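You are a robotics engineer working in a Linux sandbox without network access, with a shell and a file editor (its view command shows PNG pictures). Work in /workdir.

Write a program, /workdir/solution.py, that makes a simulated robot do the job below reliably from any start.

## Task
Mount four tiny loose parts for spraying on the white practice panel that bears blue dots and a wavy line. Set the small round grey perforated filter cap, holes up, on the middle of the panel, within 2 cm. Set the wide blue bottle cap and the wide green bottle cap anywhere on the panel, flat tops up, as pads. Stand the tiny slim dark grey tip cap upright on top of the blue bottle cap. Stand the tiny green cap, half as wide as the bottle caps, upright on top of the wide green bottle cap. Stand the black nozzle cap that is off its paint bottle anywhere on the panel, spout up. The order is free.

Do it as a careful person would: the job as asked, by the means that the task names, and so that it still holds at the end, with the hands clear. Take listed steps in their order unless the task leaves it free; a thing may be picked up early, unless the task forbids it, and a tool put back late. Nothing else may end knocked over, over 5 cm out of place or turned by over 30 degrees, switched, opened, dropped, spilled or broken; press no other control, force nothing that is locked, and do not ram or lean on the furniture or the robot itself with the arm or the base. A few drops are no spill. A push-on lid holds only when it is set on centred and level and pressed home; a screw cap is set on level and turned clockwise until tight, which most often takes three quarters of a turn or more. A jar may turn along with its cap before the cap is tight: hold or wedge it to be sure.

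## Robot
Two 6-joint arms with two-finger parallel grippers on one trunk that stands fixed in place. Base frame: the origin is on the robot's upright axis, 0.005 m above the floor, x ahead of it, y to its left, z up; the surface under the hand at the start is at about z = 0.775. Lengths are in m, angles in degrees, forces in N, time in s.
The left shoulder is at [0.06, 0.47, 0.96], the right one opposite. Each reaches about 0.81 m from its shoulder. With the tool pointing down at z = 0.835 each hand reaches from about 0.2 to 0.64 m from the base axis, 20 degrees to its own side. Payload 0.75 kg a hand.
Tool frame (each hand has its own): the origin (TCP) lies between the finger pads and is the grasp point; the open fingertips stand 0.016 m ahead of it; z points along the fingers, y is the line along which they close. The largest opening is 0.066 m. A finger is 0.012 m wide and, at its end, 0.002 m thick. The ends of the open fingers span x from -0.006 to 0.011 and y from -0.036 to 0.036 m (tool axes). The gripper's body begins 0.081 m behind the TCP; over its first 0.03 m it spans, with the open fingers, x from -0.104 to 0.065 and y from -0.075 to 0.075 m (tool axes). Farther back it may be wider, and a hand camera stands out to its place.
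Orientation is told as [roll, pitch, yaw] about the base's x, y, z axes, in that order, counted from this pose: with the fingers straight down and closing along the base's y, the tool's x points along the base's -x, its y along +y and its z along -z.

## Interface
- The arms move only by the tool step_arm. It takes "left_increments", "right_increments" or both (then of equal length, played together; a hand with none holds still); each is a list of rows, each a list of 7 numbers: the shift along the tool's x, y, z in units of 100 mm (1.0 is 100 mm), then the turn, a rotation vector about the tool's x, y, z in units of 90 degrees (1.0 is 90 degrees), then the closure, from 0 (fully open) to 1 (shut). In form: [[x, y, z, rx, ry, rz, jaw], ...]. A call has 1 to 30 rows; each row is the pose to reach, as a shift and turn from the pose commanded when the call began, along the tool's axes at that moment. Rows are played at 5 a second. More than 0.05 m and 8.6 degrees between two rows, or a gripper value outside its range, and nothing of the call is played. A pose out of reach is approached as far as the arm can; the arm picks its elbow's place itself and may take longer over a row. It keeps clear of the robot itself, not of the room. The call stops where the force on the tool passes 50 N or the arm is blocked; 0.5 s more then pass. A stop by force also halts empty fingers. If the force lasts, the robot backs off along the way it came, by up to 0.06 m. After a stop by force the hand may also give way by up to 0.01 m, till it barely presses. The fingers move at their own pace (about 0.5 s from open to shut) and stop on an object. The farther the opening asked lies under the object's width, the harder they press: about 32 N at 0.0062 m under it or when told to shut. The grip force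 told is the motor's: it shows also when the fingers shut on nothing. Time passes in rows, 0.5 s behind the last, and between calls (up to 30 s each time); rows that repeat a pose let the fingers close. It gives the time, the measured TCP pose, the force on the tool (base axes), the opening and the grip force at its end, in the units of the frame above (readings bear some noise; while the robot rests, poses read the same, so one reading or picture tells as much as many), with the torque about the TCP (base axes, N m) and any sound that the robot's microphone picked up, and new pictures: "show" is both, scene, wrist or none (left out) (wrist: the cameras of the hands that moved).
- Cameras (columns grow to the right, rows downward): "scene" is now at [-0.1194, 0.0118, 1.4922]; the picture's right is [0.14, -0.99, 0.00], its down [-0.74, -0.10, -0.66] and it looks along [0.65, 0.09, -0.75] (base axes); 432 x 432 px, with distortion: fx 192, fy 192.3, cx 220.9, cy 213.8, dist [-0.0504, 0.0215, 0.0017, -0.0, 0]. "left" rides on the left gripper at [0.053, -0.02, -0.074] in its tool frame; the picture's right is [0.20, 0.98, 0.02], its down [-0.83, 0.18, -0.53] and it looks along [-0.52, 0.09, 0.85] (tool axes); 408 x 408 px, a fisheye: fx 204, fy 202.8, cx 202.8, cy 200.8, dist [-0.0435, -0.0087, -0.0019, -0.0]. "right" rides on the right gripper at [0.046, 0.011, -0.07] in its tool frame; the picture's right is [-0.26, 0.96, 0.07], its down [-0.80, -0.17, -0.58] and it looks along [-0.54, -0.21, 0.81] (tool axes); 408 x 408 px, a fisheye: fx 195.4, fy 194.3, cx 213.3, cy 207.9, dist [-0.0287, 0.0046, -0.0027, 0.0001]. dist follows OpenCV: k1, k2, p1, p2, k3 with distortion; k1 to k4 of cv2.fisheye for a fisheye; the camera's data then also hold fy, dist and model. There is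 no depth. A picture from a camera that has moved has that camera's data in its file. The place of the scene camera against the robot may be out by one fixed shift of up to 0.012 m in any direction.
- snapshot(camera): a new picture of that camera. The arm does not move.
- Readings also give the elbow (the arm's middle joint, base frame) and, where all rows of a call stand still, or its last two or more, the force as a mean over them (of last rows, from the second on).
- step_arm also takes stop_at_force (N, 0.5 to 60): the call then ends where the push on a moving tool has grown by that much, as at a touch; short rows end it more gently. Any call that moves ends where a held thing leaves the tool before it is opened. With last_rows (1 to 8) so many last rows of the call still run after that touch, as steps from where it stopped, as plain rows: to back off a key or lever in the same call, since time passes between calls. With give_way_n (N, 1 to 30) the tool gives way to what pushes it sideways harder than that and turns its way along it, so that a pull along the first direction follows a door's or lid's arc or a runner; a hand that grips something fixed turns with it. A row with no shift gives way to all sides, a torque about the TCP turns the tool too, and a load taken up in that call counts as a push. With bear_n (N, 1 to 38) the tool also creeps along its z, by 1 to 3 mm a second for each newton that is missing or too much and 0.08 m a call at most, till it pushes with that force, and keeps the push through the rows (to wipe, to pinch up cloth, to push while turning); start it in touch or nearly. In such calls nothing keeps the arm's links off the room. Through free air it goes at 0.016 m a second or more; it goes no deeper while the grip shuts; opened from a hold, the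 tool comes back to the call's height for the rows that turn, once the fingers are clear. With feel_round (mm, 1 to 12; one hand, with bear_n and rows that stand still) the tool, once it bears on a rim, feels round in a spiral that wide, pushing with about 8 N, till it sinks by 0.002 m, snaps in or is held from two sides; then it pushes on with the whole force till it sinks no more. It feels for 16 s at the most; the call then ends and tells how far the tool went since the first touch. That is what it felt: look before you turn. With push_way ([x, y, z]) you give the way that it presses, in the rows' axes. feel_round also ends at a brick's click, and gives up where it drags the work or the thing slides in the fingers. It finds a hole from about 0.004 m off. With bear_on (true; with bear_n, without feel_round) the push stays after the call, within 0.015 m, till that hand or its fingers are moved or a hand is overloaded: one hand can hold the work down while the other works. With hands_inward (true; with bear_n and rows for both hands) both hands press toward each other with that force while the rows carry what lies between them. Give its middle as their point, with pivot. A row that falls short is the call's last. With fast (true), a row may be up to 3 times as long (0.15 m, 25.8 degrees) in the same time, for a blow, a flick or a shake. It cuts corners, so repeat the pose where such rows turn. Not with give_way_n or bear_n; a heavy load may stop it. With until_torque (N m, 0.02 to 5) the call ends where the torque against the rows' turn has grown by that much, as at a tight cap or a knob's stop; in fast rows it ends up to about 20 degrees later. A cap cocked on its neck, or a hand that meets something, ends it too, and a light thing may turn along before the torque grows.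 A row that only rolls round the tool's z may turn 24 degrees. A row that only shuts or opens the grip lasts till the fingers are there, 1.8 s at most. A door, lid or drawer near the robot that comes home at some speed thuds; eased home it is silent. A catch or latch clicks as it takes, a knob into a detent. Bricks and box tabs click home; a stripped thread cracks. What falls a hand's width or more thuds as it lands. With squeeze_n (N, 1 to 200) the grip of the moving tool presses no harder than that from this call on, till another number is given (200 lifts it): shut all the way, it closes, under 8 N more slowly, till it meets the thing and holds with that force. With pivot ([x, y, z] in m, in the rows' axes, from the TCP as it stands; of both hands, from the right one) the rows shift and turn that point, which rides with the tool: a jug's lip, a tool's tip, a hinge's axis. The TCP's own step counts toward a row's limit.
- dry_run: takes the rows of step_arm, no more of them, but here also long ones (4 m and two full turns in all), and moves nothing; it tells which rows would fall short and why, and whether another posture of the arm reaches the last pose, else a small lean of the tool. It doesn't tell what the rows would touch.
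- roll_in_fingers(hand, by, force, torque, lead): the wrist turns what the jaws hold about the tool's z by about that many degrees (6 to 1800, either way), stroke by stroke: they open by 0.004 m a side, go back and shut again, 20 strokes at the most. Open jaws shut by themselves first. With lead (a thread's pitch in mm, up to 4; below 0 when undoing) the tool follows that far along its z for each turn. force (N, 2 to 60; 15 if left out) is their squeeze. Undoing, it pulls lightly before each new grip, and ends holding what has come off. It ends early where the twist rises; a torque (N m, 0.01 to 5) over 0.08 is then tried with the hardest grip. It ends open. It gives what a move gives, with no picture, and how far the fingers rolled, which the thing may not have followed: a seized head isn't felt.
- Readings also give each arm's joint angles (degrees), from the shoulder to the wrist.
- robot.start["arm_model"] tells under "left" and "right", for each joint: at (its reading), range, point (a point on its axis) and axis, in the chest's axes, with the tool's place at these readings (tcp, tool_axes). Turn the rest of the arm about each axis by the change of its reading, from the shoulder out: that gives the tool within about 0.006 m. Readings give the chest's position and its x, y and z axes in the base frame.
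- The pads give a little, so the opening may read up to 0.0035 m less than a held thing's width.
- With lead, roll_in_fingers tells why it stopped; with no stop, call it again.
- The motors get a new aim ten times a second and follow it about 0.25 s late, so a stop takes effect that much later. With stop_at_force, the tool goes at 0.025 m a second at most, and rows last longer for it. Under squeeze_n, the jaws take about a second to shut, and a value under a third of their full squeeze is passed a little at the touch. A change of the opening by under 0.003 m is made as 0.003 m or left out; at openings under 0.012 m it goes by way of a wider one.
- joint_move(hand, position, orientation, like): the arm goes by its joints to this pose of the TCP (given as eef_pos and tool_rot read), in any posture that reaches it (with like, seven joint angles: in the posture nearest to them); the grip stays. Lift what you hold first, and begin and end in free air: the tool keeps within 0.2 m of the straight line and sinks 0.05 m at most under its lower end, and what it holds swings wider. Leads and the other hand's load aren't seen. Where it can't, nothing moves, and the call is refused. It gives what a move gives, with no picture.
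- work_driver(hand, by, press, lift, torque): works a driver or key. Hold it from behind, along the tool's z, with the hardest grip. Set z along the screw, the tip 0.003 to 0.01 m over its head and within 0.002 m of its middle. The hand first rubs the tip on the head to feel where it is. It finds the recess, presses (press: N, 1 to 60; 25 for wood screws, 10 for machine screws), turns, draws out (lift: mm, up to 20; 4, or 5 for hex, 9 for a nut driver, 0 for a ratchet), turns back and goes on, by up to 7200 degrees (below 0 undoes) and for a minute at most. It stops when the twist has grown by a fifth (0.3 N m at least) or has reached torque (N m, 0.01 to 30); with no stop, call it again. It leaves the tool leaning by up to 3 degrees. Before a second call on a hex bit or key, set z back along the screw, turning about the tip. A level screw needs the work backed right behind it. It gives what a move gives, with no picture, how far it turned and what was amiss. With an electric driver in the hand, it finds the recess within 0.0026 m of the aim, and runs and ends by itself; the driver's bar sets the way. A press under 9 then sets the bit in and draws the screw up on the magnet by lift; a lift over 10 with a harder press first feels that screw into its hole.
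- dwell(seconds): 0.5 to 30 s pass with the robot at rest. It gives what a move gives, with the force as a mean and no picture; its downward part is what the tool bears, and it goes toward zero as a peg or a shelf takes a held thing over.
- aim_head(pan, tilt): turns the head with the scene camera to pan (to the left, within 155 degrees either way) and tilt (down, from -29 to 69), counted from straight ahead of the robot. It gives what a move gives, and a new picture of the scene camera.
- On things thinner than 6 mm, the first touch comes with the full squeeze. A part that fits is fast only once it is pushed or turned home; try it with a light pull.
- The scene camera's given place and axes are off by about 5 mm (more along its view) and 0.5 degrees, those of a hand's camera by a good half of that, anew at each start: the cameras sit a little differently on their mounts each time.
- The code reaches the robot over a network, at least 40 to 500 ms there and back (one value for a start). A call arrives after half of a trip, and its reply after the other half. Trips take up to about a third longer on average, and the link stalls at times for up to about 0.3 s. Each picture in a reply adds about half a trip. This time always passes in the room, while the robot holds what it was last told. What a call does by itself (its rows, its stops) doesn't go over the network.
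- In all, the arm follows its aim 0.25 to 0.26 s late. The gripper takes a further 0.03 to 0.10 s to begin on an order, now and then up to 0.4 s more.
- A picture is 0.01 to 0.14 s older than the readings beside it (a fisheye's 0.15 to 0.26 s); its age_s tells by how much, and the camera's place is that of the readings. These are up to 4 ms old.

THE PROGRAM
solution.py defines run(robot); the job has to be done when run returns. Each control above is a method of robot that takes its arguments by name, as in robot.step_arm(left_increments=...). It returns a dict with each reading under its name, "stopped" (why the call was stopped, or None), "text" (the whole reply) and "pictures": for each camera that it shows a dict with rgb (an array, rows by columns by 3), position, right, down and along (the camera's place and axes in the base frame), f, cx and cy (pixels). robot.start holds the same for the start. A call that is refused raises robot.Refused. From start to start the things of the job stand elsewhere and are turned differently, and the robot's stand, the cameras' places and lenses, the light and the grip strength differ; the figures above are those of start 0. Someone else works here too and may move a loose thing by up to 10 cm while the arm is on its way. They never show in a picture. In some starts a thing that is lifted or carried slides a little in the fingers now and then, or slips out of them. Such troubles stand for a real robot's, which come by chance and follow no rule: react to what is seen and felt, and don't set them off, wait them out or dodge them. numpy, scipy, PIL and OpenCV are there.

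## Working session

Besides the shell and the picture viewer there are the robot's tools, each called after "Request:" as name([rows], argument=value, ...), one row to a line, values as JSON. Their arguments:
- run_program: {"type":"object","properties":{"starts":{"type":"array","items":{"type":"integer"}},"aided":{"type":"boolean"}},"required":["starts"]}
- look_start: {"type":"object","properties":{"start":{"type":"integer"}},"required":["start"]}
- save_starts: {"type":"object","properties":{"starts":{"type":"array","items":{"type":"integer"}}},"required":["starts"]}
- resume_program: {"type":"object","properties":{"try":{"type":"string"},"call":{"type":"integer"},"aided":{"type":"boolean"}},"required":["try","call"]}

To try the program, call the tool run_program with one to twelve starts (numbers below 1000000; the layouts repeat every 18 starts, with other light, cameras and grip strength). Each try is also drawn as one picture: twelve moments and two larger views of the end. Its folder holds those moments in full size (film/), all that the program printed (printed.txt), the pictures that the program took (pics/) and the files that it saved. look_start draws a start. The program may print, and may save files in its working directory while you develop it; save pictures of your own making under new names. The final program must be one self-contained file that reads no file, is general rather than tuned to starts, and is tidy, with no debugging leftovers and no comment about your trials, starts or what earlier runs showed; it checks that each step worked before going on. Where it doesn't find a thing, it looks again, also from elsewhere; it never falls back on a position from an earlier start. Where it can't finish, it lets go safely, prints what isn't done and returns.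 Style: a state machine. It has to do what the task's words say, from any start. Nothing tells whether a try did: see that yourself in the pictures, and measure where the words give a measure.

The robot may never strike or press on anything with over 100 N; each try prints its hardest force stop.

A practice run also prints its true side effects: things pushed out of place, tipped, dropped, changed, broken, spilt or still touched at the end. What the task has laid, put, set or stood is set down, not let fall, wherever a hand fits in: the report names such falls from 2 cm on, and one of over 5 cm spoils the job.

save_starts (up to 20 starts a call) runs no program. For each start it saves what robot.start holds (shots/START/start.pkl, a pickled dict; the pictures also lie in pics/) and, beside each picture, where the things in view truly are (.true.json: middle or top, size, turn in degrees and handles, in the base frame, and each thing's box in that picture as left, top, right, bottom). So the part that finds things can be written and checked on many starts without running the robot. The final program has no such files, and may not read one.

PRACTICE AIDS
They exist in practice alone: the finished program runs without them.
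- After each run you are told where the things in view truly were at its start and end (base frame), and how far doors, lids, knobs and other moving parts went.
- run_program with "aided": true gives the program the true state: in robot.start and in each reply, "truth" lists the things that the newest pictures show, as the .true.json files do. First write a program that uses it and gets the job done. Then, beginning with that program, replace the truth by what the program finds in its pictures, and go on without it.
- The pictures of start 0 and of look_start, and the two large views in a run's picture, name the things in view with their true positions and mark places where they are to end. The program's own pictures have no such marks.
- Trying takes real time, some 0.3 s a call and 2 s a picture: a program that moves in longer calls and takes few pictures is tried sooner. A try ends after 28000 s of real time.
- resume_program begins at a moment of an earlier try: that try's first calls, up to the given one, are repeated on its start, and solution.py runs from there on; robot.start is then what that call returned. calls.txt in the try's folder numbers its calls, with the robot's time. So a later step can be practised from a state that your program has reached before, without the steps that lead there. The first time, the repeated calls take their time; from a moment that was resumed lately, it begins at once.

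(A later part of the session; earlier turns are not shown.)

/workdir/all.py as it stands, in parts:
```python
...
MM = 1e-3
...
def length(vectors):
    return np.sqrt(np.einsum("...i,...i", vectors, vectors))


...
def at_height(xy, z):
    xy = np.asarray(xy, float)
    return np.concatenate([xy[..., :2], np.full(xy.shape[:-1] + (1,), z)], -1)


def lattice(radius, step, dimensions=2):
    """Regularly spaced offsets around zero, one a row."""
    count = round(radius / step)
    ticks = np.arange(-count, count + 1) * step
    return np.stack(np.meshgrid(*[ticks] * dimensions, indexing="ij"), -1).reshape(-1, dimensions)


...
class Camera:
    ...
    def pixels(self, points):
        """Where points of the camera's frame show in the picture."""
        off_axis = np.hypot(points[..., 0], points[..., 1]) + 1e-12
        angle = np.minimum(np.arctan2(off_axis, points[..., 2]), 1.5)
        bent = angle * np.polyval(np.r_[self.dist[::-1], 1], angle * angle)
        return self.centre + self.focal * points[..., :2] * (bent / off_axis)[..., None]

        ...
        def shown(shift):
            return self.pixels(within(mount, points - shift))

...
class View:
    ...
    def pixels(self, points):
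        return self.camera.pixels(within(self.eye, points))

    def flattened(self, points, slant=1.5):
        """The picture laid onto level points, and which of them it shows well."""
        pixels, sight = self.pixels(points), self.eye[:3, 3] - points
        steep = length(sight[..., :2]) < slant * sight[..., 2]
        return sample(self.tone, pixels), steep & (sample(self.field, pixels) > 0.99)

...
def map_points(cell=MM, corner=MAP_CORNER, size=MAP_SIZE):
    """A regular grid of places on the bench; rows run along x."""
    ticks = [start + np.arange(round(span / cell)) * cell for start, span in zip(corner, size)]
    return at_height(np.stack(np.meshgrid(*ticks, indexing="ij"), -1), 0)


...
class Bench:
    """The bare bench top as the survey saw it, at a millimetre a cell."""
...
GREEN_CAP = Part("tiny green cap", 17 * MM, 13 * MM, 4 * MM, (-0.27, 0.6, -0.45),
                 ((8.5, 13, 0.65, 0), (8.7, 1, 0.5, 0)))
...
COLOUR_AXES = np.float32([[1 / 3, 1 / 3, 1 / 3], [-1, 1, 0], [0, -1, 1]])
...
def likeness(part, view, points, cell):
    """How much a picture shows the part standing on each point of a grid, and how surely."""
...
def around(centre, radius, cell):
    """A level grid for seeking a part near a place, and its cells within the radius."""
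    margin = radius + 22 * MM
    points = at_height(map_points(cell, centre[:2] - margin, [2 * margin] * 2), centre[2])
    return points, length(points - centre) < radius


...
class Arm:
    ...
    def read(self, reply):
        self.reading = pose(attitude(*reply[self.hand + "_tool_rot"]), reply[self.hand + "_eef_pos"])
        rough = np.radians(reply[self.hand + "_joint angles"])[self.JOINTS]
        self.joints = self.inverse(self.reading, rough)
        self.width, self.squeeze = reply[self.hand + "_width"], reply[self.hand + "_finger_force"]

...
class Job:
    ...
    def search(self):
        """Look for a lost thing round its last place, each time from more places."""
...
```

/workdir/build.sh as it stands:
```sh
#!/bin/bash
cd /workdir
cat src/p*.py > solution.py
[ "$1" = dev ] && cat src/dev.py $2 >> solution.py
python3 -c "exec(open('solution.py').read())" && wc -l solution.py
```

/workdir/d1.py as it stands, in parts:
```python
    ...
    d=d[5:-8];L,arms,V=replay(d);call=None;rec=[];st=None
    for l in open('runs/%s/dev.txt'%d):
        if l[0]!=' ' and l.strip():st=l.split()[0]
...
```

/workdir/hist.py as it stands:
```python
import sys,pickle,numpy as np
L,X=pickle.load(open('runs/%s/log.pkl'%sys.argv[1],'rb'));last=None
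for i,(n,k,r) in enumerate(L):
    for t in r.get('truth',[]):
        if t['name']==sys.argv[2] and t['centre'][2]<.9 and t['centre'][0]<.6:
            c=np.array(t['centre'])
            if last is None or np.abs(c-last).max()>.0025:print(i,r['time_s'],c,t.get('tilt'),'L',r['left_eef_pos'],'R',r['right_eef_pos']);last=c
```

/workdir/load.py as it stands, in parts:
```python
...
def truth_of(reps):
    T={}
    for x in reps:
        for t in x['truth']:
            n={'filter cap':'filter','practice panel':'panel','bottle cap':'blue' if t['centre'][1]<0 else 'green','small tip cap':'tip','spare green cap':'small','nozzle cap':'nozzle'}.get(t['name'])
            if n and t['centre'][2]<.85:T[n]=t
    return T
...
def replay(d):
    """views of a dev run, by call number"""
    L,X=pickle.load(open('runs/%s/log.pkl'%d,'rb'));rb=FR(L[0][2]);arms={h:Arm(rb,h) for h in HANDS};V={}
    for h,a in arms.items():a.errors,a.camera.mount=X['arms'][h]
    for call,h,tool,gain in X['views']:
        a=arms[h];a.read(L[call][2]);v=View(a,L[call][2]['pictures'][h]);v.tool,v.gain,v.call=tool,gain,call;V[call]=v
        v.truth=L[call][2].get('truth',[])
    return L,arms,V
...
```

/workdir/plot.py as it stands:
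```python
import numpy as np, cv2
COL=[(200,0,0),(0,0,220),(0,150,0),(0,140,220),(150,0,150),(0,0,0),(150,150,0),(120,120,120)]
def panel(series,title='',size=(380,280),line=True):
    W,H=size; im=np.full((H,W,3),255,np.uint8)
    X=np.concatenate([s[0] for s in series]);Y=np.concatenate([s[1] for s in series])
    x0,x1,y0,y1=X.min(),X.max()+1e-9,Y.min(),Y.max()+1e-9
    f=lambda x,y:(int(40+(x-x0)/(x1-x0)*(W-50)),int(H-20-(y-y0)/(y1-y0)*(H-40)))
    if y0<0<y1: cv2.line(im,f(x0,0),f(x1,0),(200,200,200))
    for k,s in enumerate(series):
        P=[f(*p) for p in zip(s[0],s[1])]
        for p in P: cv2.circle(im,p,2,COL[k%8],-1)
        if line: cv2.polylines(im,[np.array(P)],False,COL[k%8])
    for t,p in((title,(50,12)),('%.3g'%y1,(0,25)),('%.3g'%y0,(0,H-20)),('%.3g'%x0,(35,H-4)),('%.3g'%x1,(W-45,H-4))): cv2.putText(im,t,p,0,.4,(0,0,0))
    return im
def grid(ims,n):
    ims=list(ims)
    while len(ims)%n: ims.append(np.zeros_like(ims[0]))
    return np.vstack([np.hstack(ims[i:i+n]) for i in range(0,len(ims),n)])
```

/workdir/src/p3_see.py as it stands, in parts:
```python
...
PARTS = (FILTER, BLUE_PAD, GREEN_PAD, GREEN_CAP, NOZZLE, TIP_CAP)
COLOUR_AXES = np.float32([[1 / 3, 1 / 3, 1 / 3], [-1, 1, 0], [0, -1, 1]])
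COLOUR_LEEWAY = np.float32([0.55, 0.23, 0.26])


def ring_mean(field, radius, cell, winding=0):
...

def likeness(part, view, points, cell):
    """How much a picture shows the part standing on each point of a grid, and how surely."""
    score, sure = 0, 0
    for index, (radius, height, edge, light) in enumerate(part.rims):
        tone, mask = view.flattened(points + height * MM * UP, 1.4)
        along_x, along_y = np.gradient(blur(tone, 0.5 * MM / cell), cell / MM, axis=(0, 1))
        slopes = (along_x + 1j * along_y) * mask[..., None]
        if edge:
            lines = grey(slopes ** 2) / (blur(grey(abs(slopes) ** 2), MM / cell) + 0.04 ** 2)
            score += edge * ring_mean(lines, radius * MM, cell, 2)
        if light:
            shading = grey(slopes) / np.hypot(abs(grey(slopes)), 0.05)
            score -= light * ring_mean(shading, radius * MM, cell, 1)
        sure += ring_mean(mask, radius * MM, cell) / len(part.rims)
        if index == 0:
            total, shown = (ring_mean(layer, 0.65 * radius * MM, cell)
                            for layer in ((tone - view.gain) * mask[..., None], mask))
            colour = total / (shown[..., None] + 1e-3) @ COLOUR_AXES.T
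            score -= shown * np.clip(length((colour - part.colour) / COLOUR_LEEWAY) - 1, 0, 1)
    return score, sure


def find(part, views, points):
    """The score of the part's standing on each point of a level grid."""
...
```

```bash
cd /workdir; cat > d6.py <<'E'
from load import *
import re
ims=[]
for d in ('018_start63','018_start15','018_start62'):
    L,arms,V=replay(d);V=list(V.values())[-4:]
    c=np.array(re.findall(r'find tiny green cap 4 \[(.*?)\]',open('runs/%s/dev.txt'%d).read())[-1].split(),float)/1000
    for v in V:
        p=v.pixels(c).round().astype(int);im=np.pad(v.rgb,((30,30),(30,30),(0,0)))[p[1]:p[1]+60,p[0]:p[0]+60]
        im=cv2.resize(im,None,fx=5,fy=5,interpolation=cv2.INTER_CUBIC)
        P,near=around(c,2*MM,MM/2);s,su=likeness(GREEN_CAP,v,P,MM/2);t,k=v.flattened(c+[0,0,.013]+at_height(lattice(.003,.001),0),2)
        cv2.putText(im,'%s:%d %.2f/%.2f'%(d[-2:],v.call,s[near].max(),su[near].mean()),(2,14),0,.5,(255,0,0));ims.append(im);print(d,v.call,(t-v.gain).mean(0)@COLOUR_AXES.T)
cv2.imwrite('v/a.png',grid(ims,4)[...,::-1])
E
python3 d6.py
```

```text
018_start63 258 [-0.76  0.    0.19]
018_start63 260 [-0.1   0.65 -0.45]
018_start63 262 [-0.15  0.59 -0.37]
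018_start63 264 [ 0.34  0.34 -0.13]
018_start15 194 [-0.55  0.07  0.12]
018_start15 196 [ 0.01  0.63 -0.49]
018_start15 198 [-0.08  0.61 -0.48]
018_start15 200 [ 0.38  0.38 -0.21]
018_start62 174 [ 0.07  0.48 -0.26]
018_start62 176 [-0.09  0.62 -0.42]
018_start62 178 [-0.08  0.56 -0.34]Traceback (most recent call last):
  File "/workdir/d6.py", line 9, in <module>
    im=cv2.resize(im,None,fx=5,fy=5,interpolation=cv2.INTER_CUBIC)
cv2.error: OpenCV(4.12.0) /io/opencv/modules/imgproc/src/resize.cpp:4208: error: (-215:Assertion failed) !ssize.empty() in function 'resize'
```

View /workdir/v/a.png

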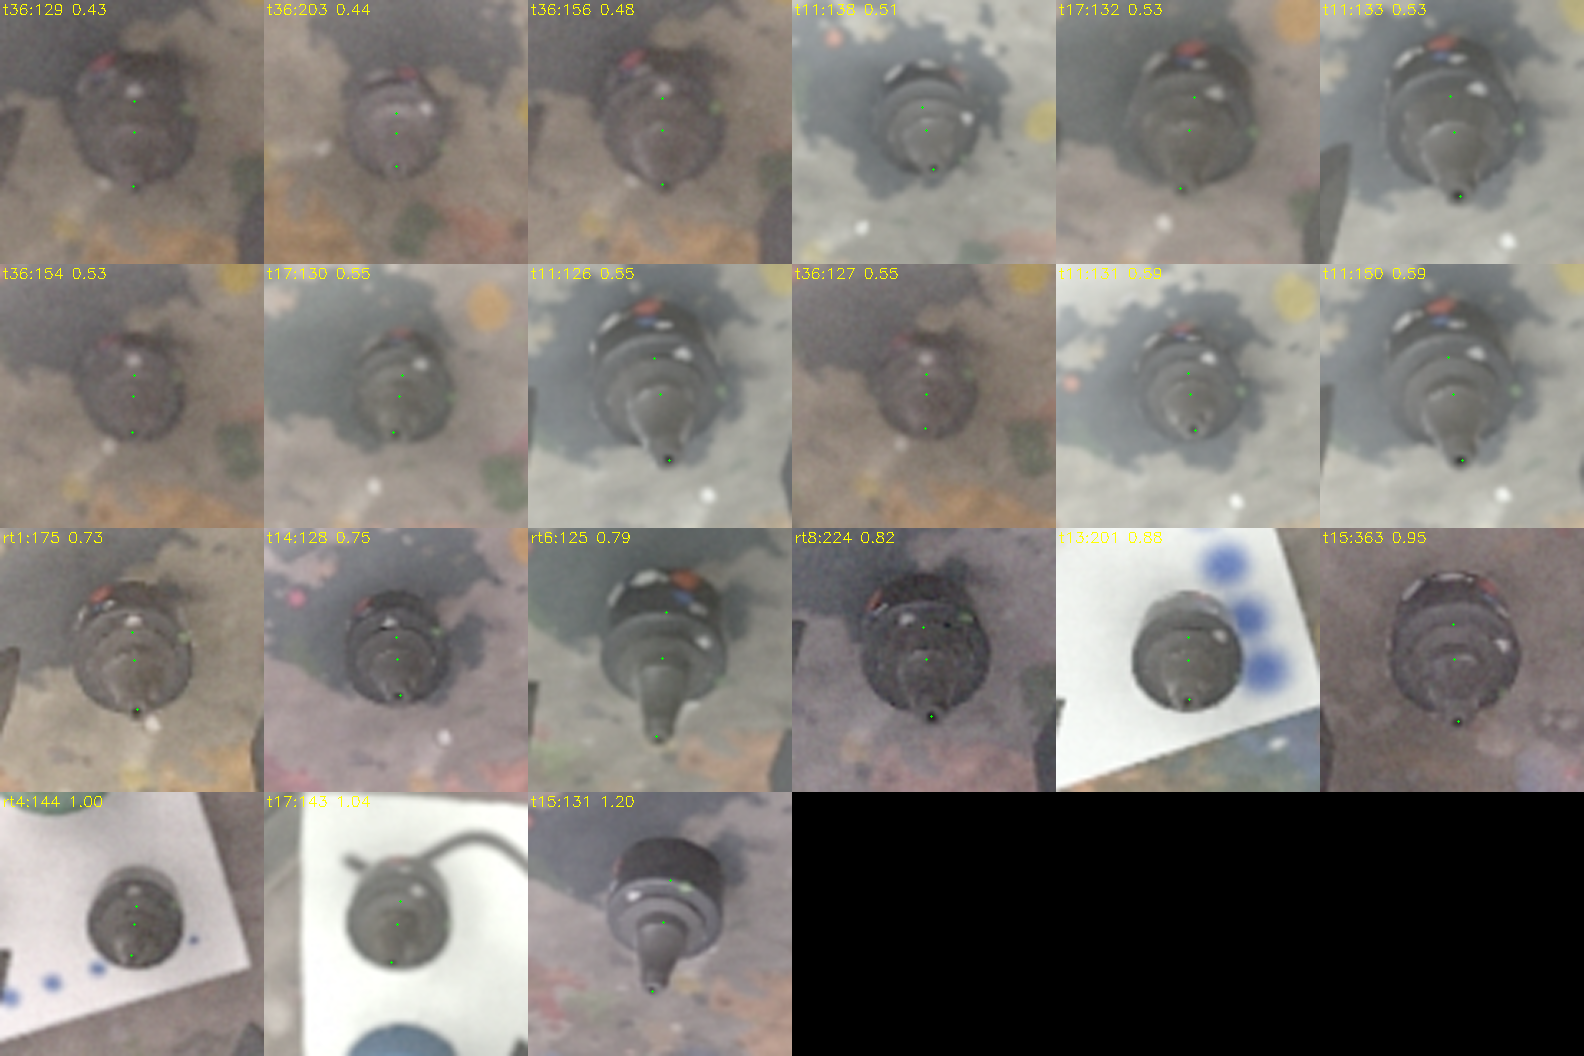

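```bash
cd /workdir && sed -i 's/p=v.pixels(c).round().astype(int)/p=v.pixels(c).round().astype(int).clip(0,407)/' d6.py && python3 d6.py >/dev/null
```

```text
(no output)
```

View /workdir/v/a.png

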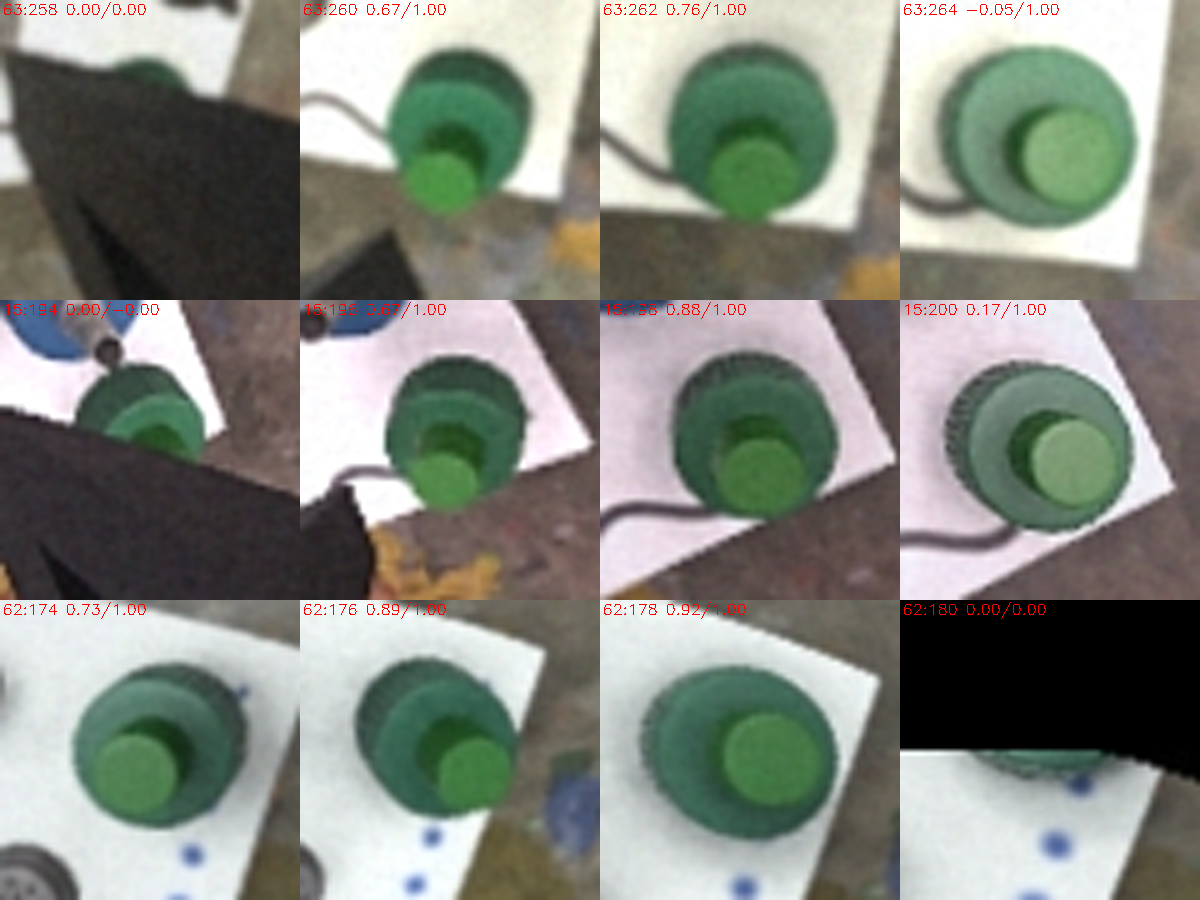

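```bash
cd /workdir && cp src/p3_see.py v/p3_before_glare.py && python3 - <<'E'
def sub(f,a,b):
    s=open(f).read();assert s.count(a)==1,(f,a);open(f,'w').write(s.replace(a,b))
sub('src/p3_see.py','''            colour = total / (shown[..., None] + 1e-3) @ COLOUR_AXES.T
            score -= shown * np.clip(length((colour - part.colour) / COLOUR_LEEWAY) - 1, 0, 1)
''','''            score -= shown * colour_misfit(part, total / (shown[..., None] + 1e-3))
''')
sub('src/p3_see.py','''def likeness(''','''def colour_misfit(part, tone):
    """From 0 to 1, how far a tone is from that of the part's top, plain or paled by glare."""
    plain = np.linalg.solve(COLOUR_AXES, np.float32(part.colour))
    misfits = [np.clip(length((tone - usual) @ COLOUR_AXES.T / COLOUR_LEEWAY) - 1, 0, 1)
               for usual in (plain, np.log(np.exp(plain) + GLARE))]
    return np.minimum(misfits[0], misfits[1] + GLARE_DOUBT)


def likeness(''')
sub('src/p3_see.py','''COLOUR_LEEWAY = np.float32([0.55, 0.23, 0.26])
''','''COLOUR_LEEWAY = np.float32([0.55, 0.23, 0.26])
GLARE, GLARE_DOUBT = 0.5, 0.1   # white light that a top may mirror, and what assuming it costs
''')
E
cat > d7.py <<'E'
import load
from load import *
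k=int(sys.argv[1]);cv2.setNumThreads(1)
KEY=dict(zip(('filter','blue','green','small','nozzle','tip'),PARTS));R=[]
for d in sorted(glob.glob('runs/01[58]*/log.pkl'))[k::2]:
    d=d[5:-8];L,arms,V=replay(d);V=[v for c,v in V.items() if c<60][:28];T=truth_of([L[v.call][2] for v in V]);del L
    B=Bench(V);P=map_points();r=[]
    for n,p in KEY.items():
        D=length(P[...,:2]-T[n]['centre'][:2])
        for g in (9,.1):
            load.GLARE_DOUBT=g;S=find(p,V,P)*(.75+.25*B.top);r.append((S[D<.02].max(),S[D>.03].max()))
    R.append(np.reshape(r,(6,4)));pickle.dump(np.array(R),open('v/g%d.pkl'%k,'wb'))
E
timeout 560 python3 d7.py 0 & timeout 560 python3 d7.py 1; wait; python3 -c "
import pickle,numpy as np
np.set_printoptions(precision=2,suppress=True,linewidth=200)
R=np.concatenate([pickle.load(open('v/g%d.pkl'%k,'rb')) for k in (0,1)]);print(len(R))
for i,n in enumerate(('filter','blue','green','small','nozzle','tip')):
    for j in (0,2):print(n,j,np.sort(R[:,i,j])[:4],np.sort(R[:,i,j+1])[-4:],np.sort(R[:,i,j]-R[:,i,j+1])[:4])"
```

```text
14
filter 0 [0.64 0.65 0.67 0.7 ] [0.25 0.27 0.27 0.29] [0.39 0.45 0.47 0.47]
filter 2 [0.64 0.65 0.67 0.7 ] [0.25 0.27 0.27 0.29] [0.39 0.45 0.47 0.47]
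blue 0 [0.77 0.78 0.78 0.79] [0.12 0.13 0.15 0.15] [0.63 0.63 0.64 0.69]
blue 2 [0.77 0.78 0.78 0.79] [0.12 0.13 0.15 0.15] [0.63 0.63 0.64 0.69]
green 0 [0.67 0.68 0.7  0.71] [0.12 0.13 0.15 0.15] [0.55 0.58 0.59 0.59]
green 2 [0.67 0.68 0.7  0.71] [0.12 0.13 0.15 0.15] [0.55 0.58 0.59 0.59]
small 0 [0.46 0.56 0.6  0.61] [0.23 0.24 0.27 0.3 ] [0.29 0.29 0.38 0.42]
small 2 [0.64 0.72 0.72 0.72] [0.23 0.24 0.27 0.3 ] [0.42 0.45 0.46 0.55]
nozzle 0 [0.61 0.69 0.71 0.71] [0.29 0.3  0.33 0.34] [0.39 0.4  0.42 0.46]
nozzle 2 [0.61 0.69 0.71 0.71] [0.31 0.31 0.36 0.36] [0.37 0.4  0.4  0.45]
tip 0 [0.56 0.59 0.66 0.67] [0.42 0.44 0.45 0.46] [0.2  0.23 0.27 0.28]
tip 2 [0.56 0.59 0.66 0.67] [0.42 0.44 0.45 0.46] [0.2  0.23 0.27 0.28]
```

```bash
cd /workdir; python3 - <<'E'
import glob,re,pickle
for d in sorted(glob.glob('runs/01[58]*/log.pkl')):
    L,X=pickle.load(open(d,'rb'));t=open(d.replace('log.pkl','dev.txt')).read()
    for b in t.split('APPROACH')[1:]:
        m=re.search(r'fingers (\d+) 0.0',b)
        if 'tip cap' in b.split('\n')[0] and m:
            h=b.split()[3];c=int(m[1]);print(d[9:-8],' '.join('%.1f/%.0f'%(L[k][2][h+'_width']*1000,L[k][2][h+'_finger_force']) for k in range(c-2,c+6)),re.findall(r'\| tip.*?tilt (\d+)',b))
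E
```

```text
start11 29.8/0 12.6/0 7.4/16 7.4/15 7.4/16 7.4/16 7.4/15 7.4/15 ['0', '0', '1', '0']
start13 30.0/0 14.9/0 6.9/21 6.9/22 6.9/22 6.9/21 6.9/22 6.9/22 ['0', '0', '0', '0']
start14 29.9/0 11.9/0 7.1/20 7.1/20 7.1/19 7.1/19 7.1/20 7.1/20 ['0', '0', '0', '0']
start15 30.0/0 15.0/0 7.2/21 7.2/21 7.2/21 7.2/20 7.2/21 7.2/21 ['0', '0', '0', '0']
start17 30.4/0 12.9/0 7.4/18 7.4/19 7.4/18 7.4/18 7.4/18 7.4/19 ['0', '0', '0', '0']
start24 21.6/0 8.8/0 7.0/17 7.0/17 7.0/17 7.0/18 7.0/17 7.0/17 ['0', '0', '1', '0']
start26 30.3/0 12.9/0 7.5/11 7.5/10 7.5/10 7.5/10 7.5/10 7.5/10 ['0', '0', '0', '0']
start34 30.0/0 11.8/0 7.4/23 7.4/23 7.4/23 7.4/22 7.4/22 7.4/23 ['0', '0', '0', '0']
start36 29.9/0 12.4/0 7.0/21 7.0/21 7.0/20 7.0/20 7.0/21 7.0/21 ['0', '0', '0', '0']
start39 29.8/0 17.8/0 7.2/22 7.2/23 7.2/23 7.2/22 7.2/23 7.2/23 ['0', '0', '0', '0']
start43 30.4/0 15.6/0 7.4/14 7.4/15 7.4/15 7.4/15 7.4/15 7.4/15 ['0', '0', '1', '0']
start9 30.1/0 13.3/0 7.7/9 7.7/9 7.7/9 7.7/8 7.7/9 7.7/8 ['0', '0', '0', '0']
start11 30.2/0 12.2/0 7.2/21 7.2/20 7.2/21 7.2/21 7.2/22 7.2/20 ['0', '0', '1', '0', '0']
start15 30.0/0 12.7/0 7.0/21 7.0/20 7.0/20 7.0/20 7.0/20 7.0/20 ['0', '0', '0', '0', '0']
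start36 29.9/0 14.8/0 7.0/22 7.0/22 7.0/22 7.0/22 7.0/22 7.0/22 ['0', '0', '0', '0', '0']
start60 30.2/0 21.3/0 7.6/14 7.4/13 7.4/13 7.4/13 7.4/14 7.4/13 ['0', '0', '0', '0', '0']
start61 30.4/0 15.2/0 7.1/19 7.1/19 7.1/19 7.1/19 7.1/19 7.1/20 ['0', '0', '0', '0', '0']
start62 30.1/0 13.6/0 7.7/10 7.7/10 7.7/10 7.7/10 7.7/10 7.7/10 ['0', '0', '0', '0', '0']
start63 29.9/0 21.5/0 7.3/15 7.3/14 7.3/14 7.3/14 7.3/14 7.3/15 ['0', '0', '0', '0', '0']
start64 30.4/0 18.9/0 7.6/14 7.6/14 7.6/13 7.6/14 7.6/13 7.6/14 ['0', '0', '0', '0', '0']
start65 30.0/0 11.9/0 7.3/22 7.3/21 7.3/21 7.3/21 7.3/21 7.3/21 ['0', '0', '0', '0', '0']
start66 30.0/0 12.4/0 7.3/18 7.3/17 7.3/18 7.3/17 7.3/17 7.3/18 ['0', '0', '0', '0', '0']
start67 30.0/0 18.3/0 7.0/19 7.0/20 7.0/20 7.0/19 7.0/19 7.0/19 ['0', '0', '0', '0', '0']
start68 30.0/0 12.0/0 7.5/22 7.5/22 7.5/22 7.5/21 7.5/22 7.2/22 ['0', '0', '0', '0', '0']
```

```bash
cd /workdir && ./build.sh dev
```

```text
1191 solution.py
```

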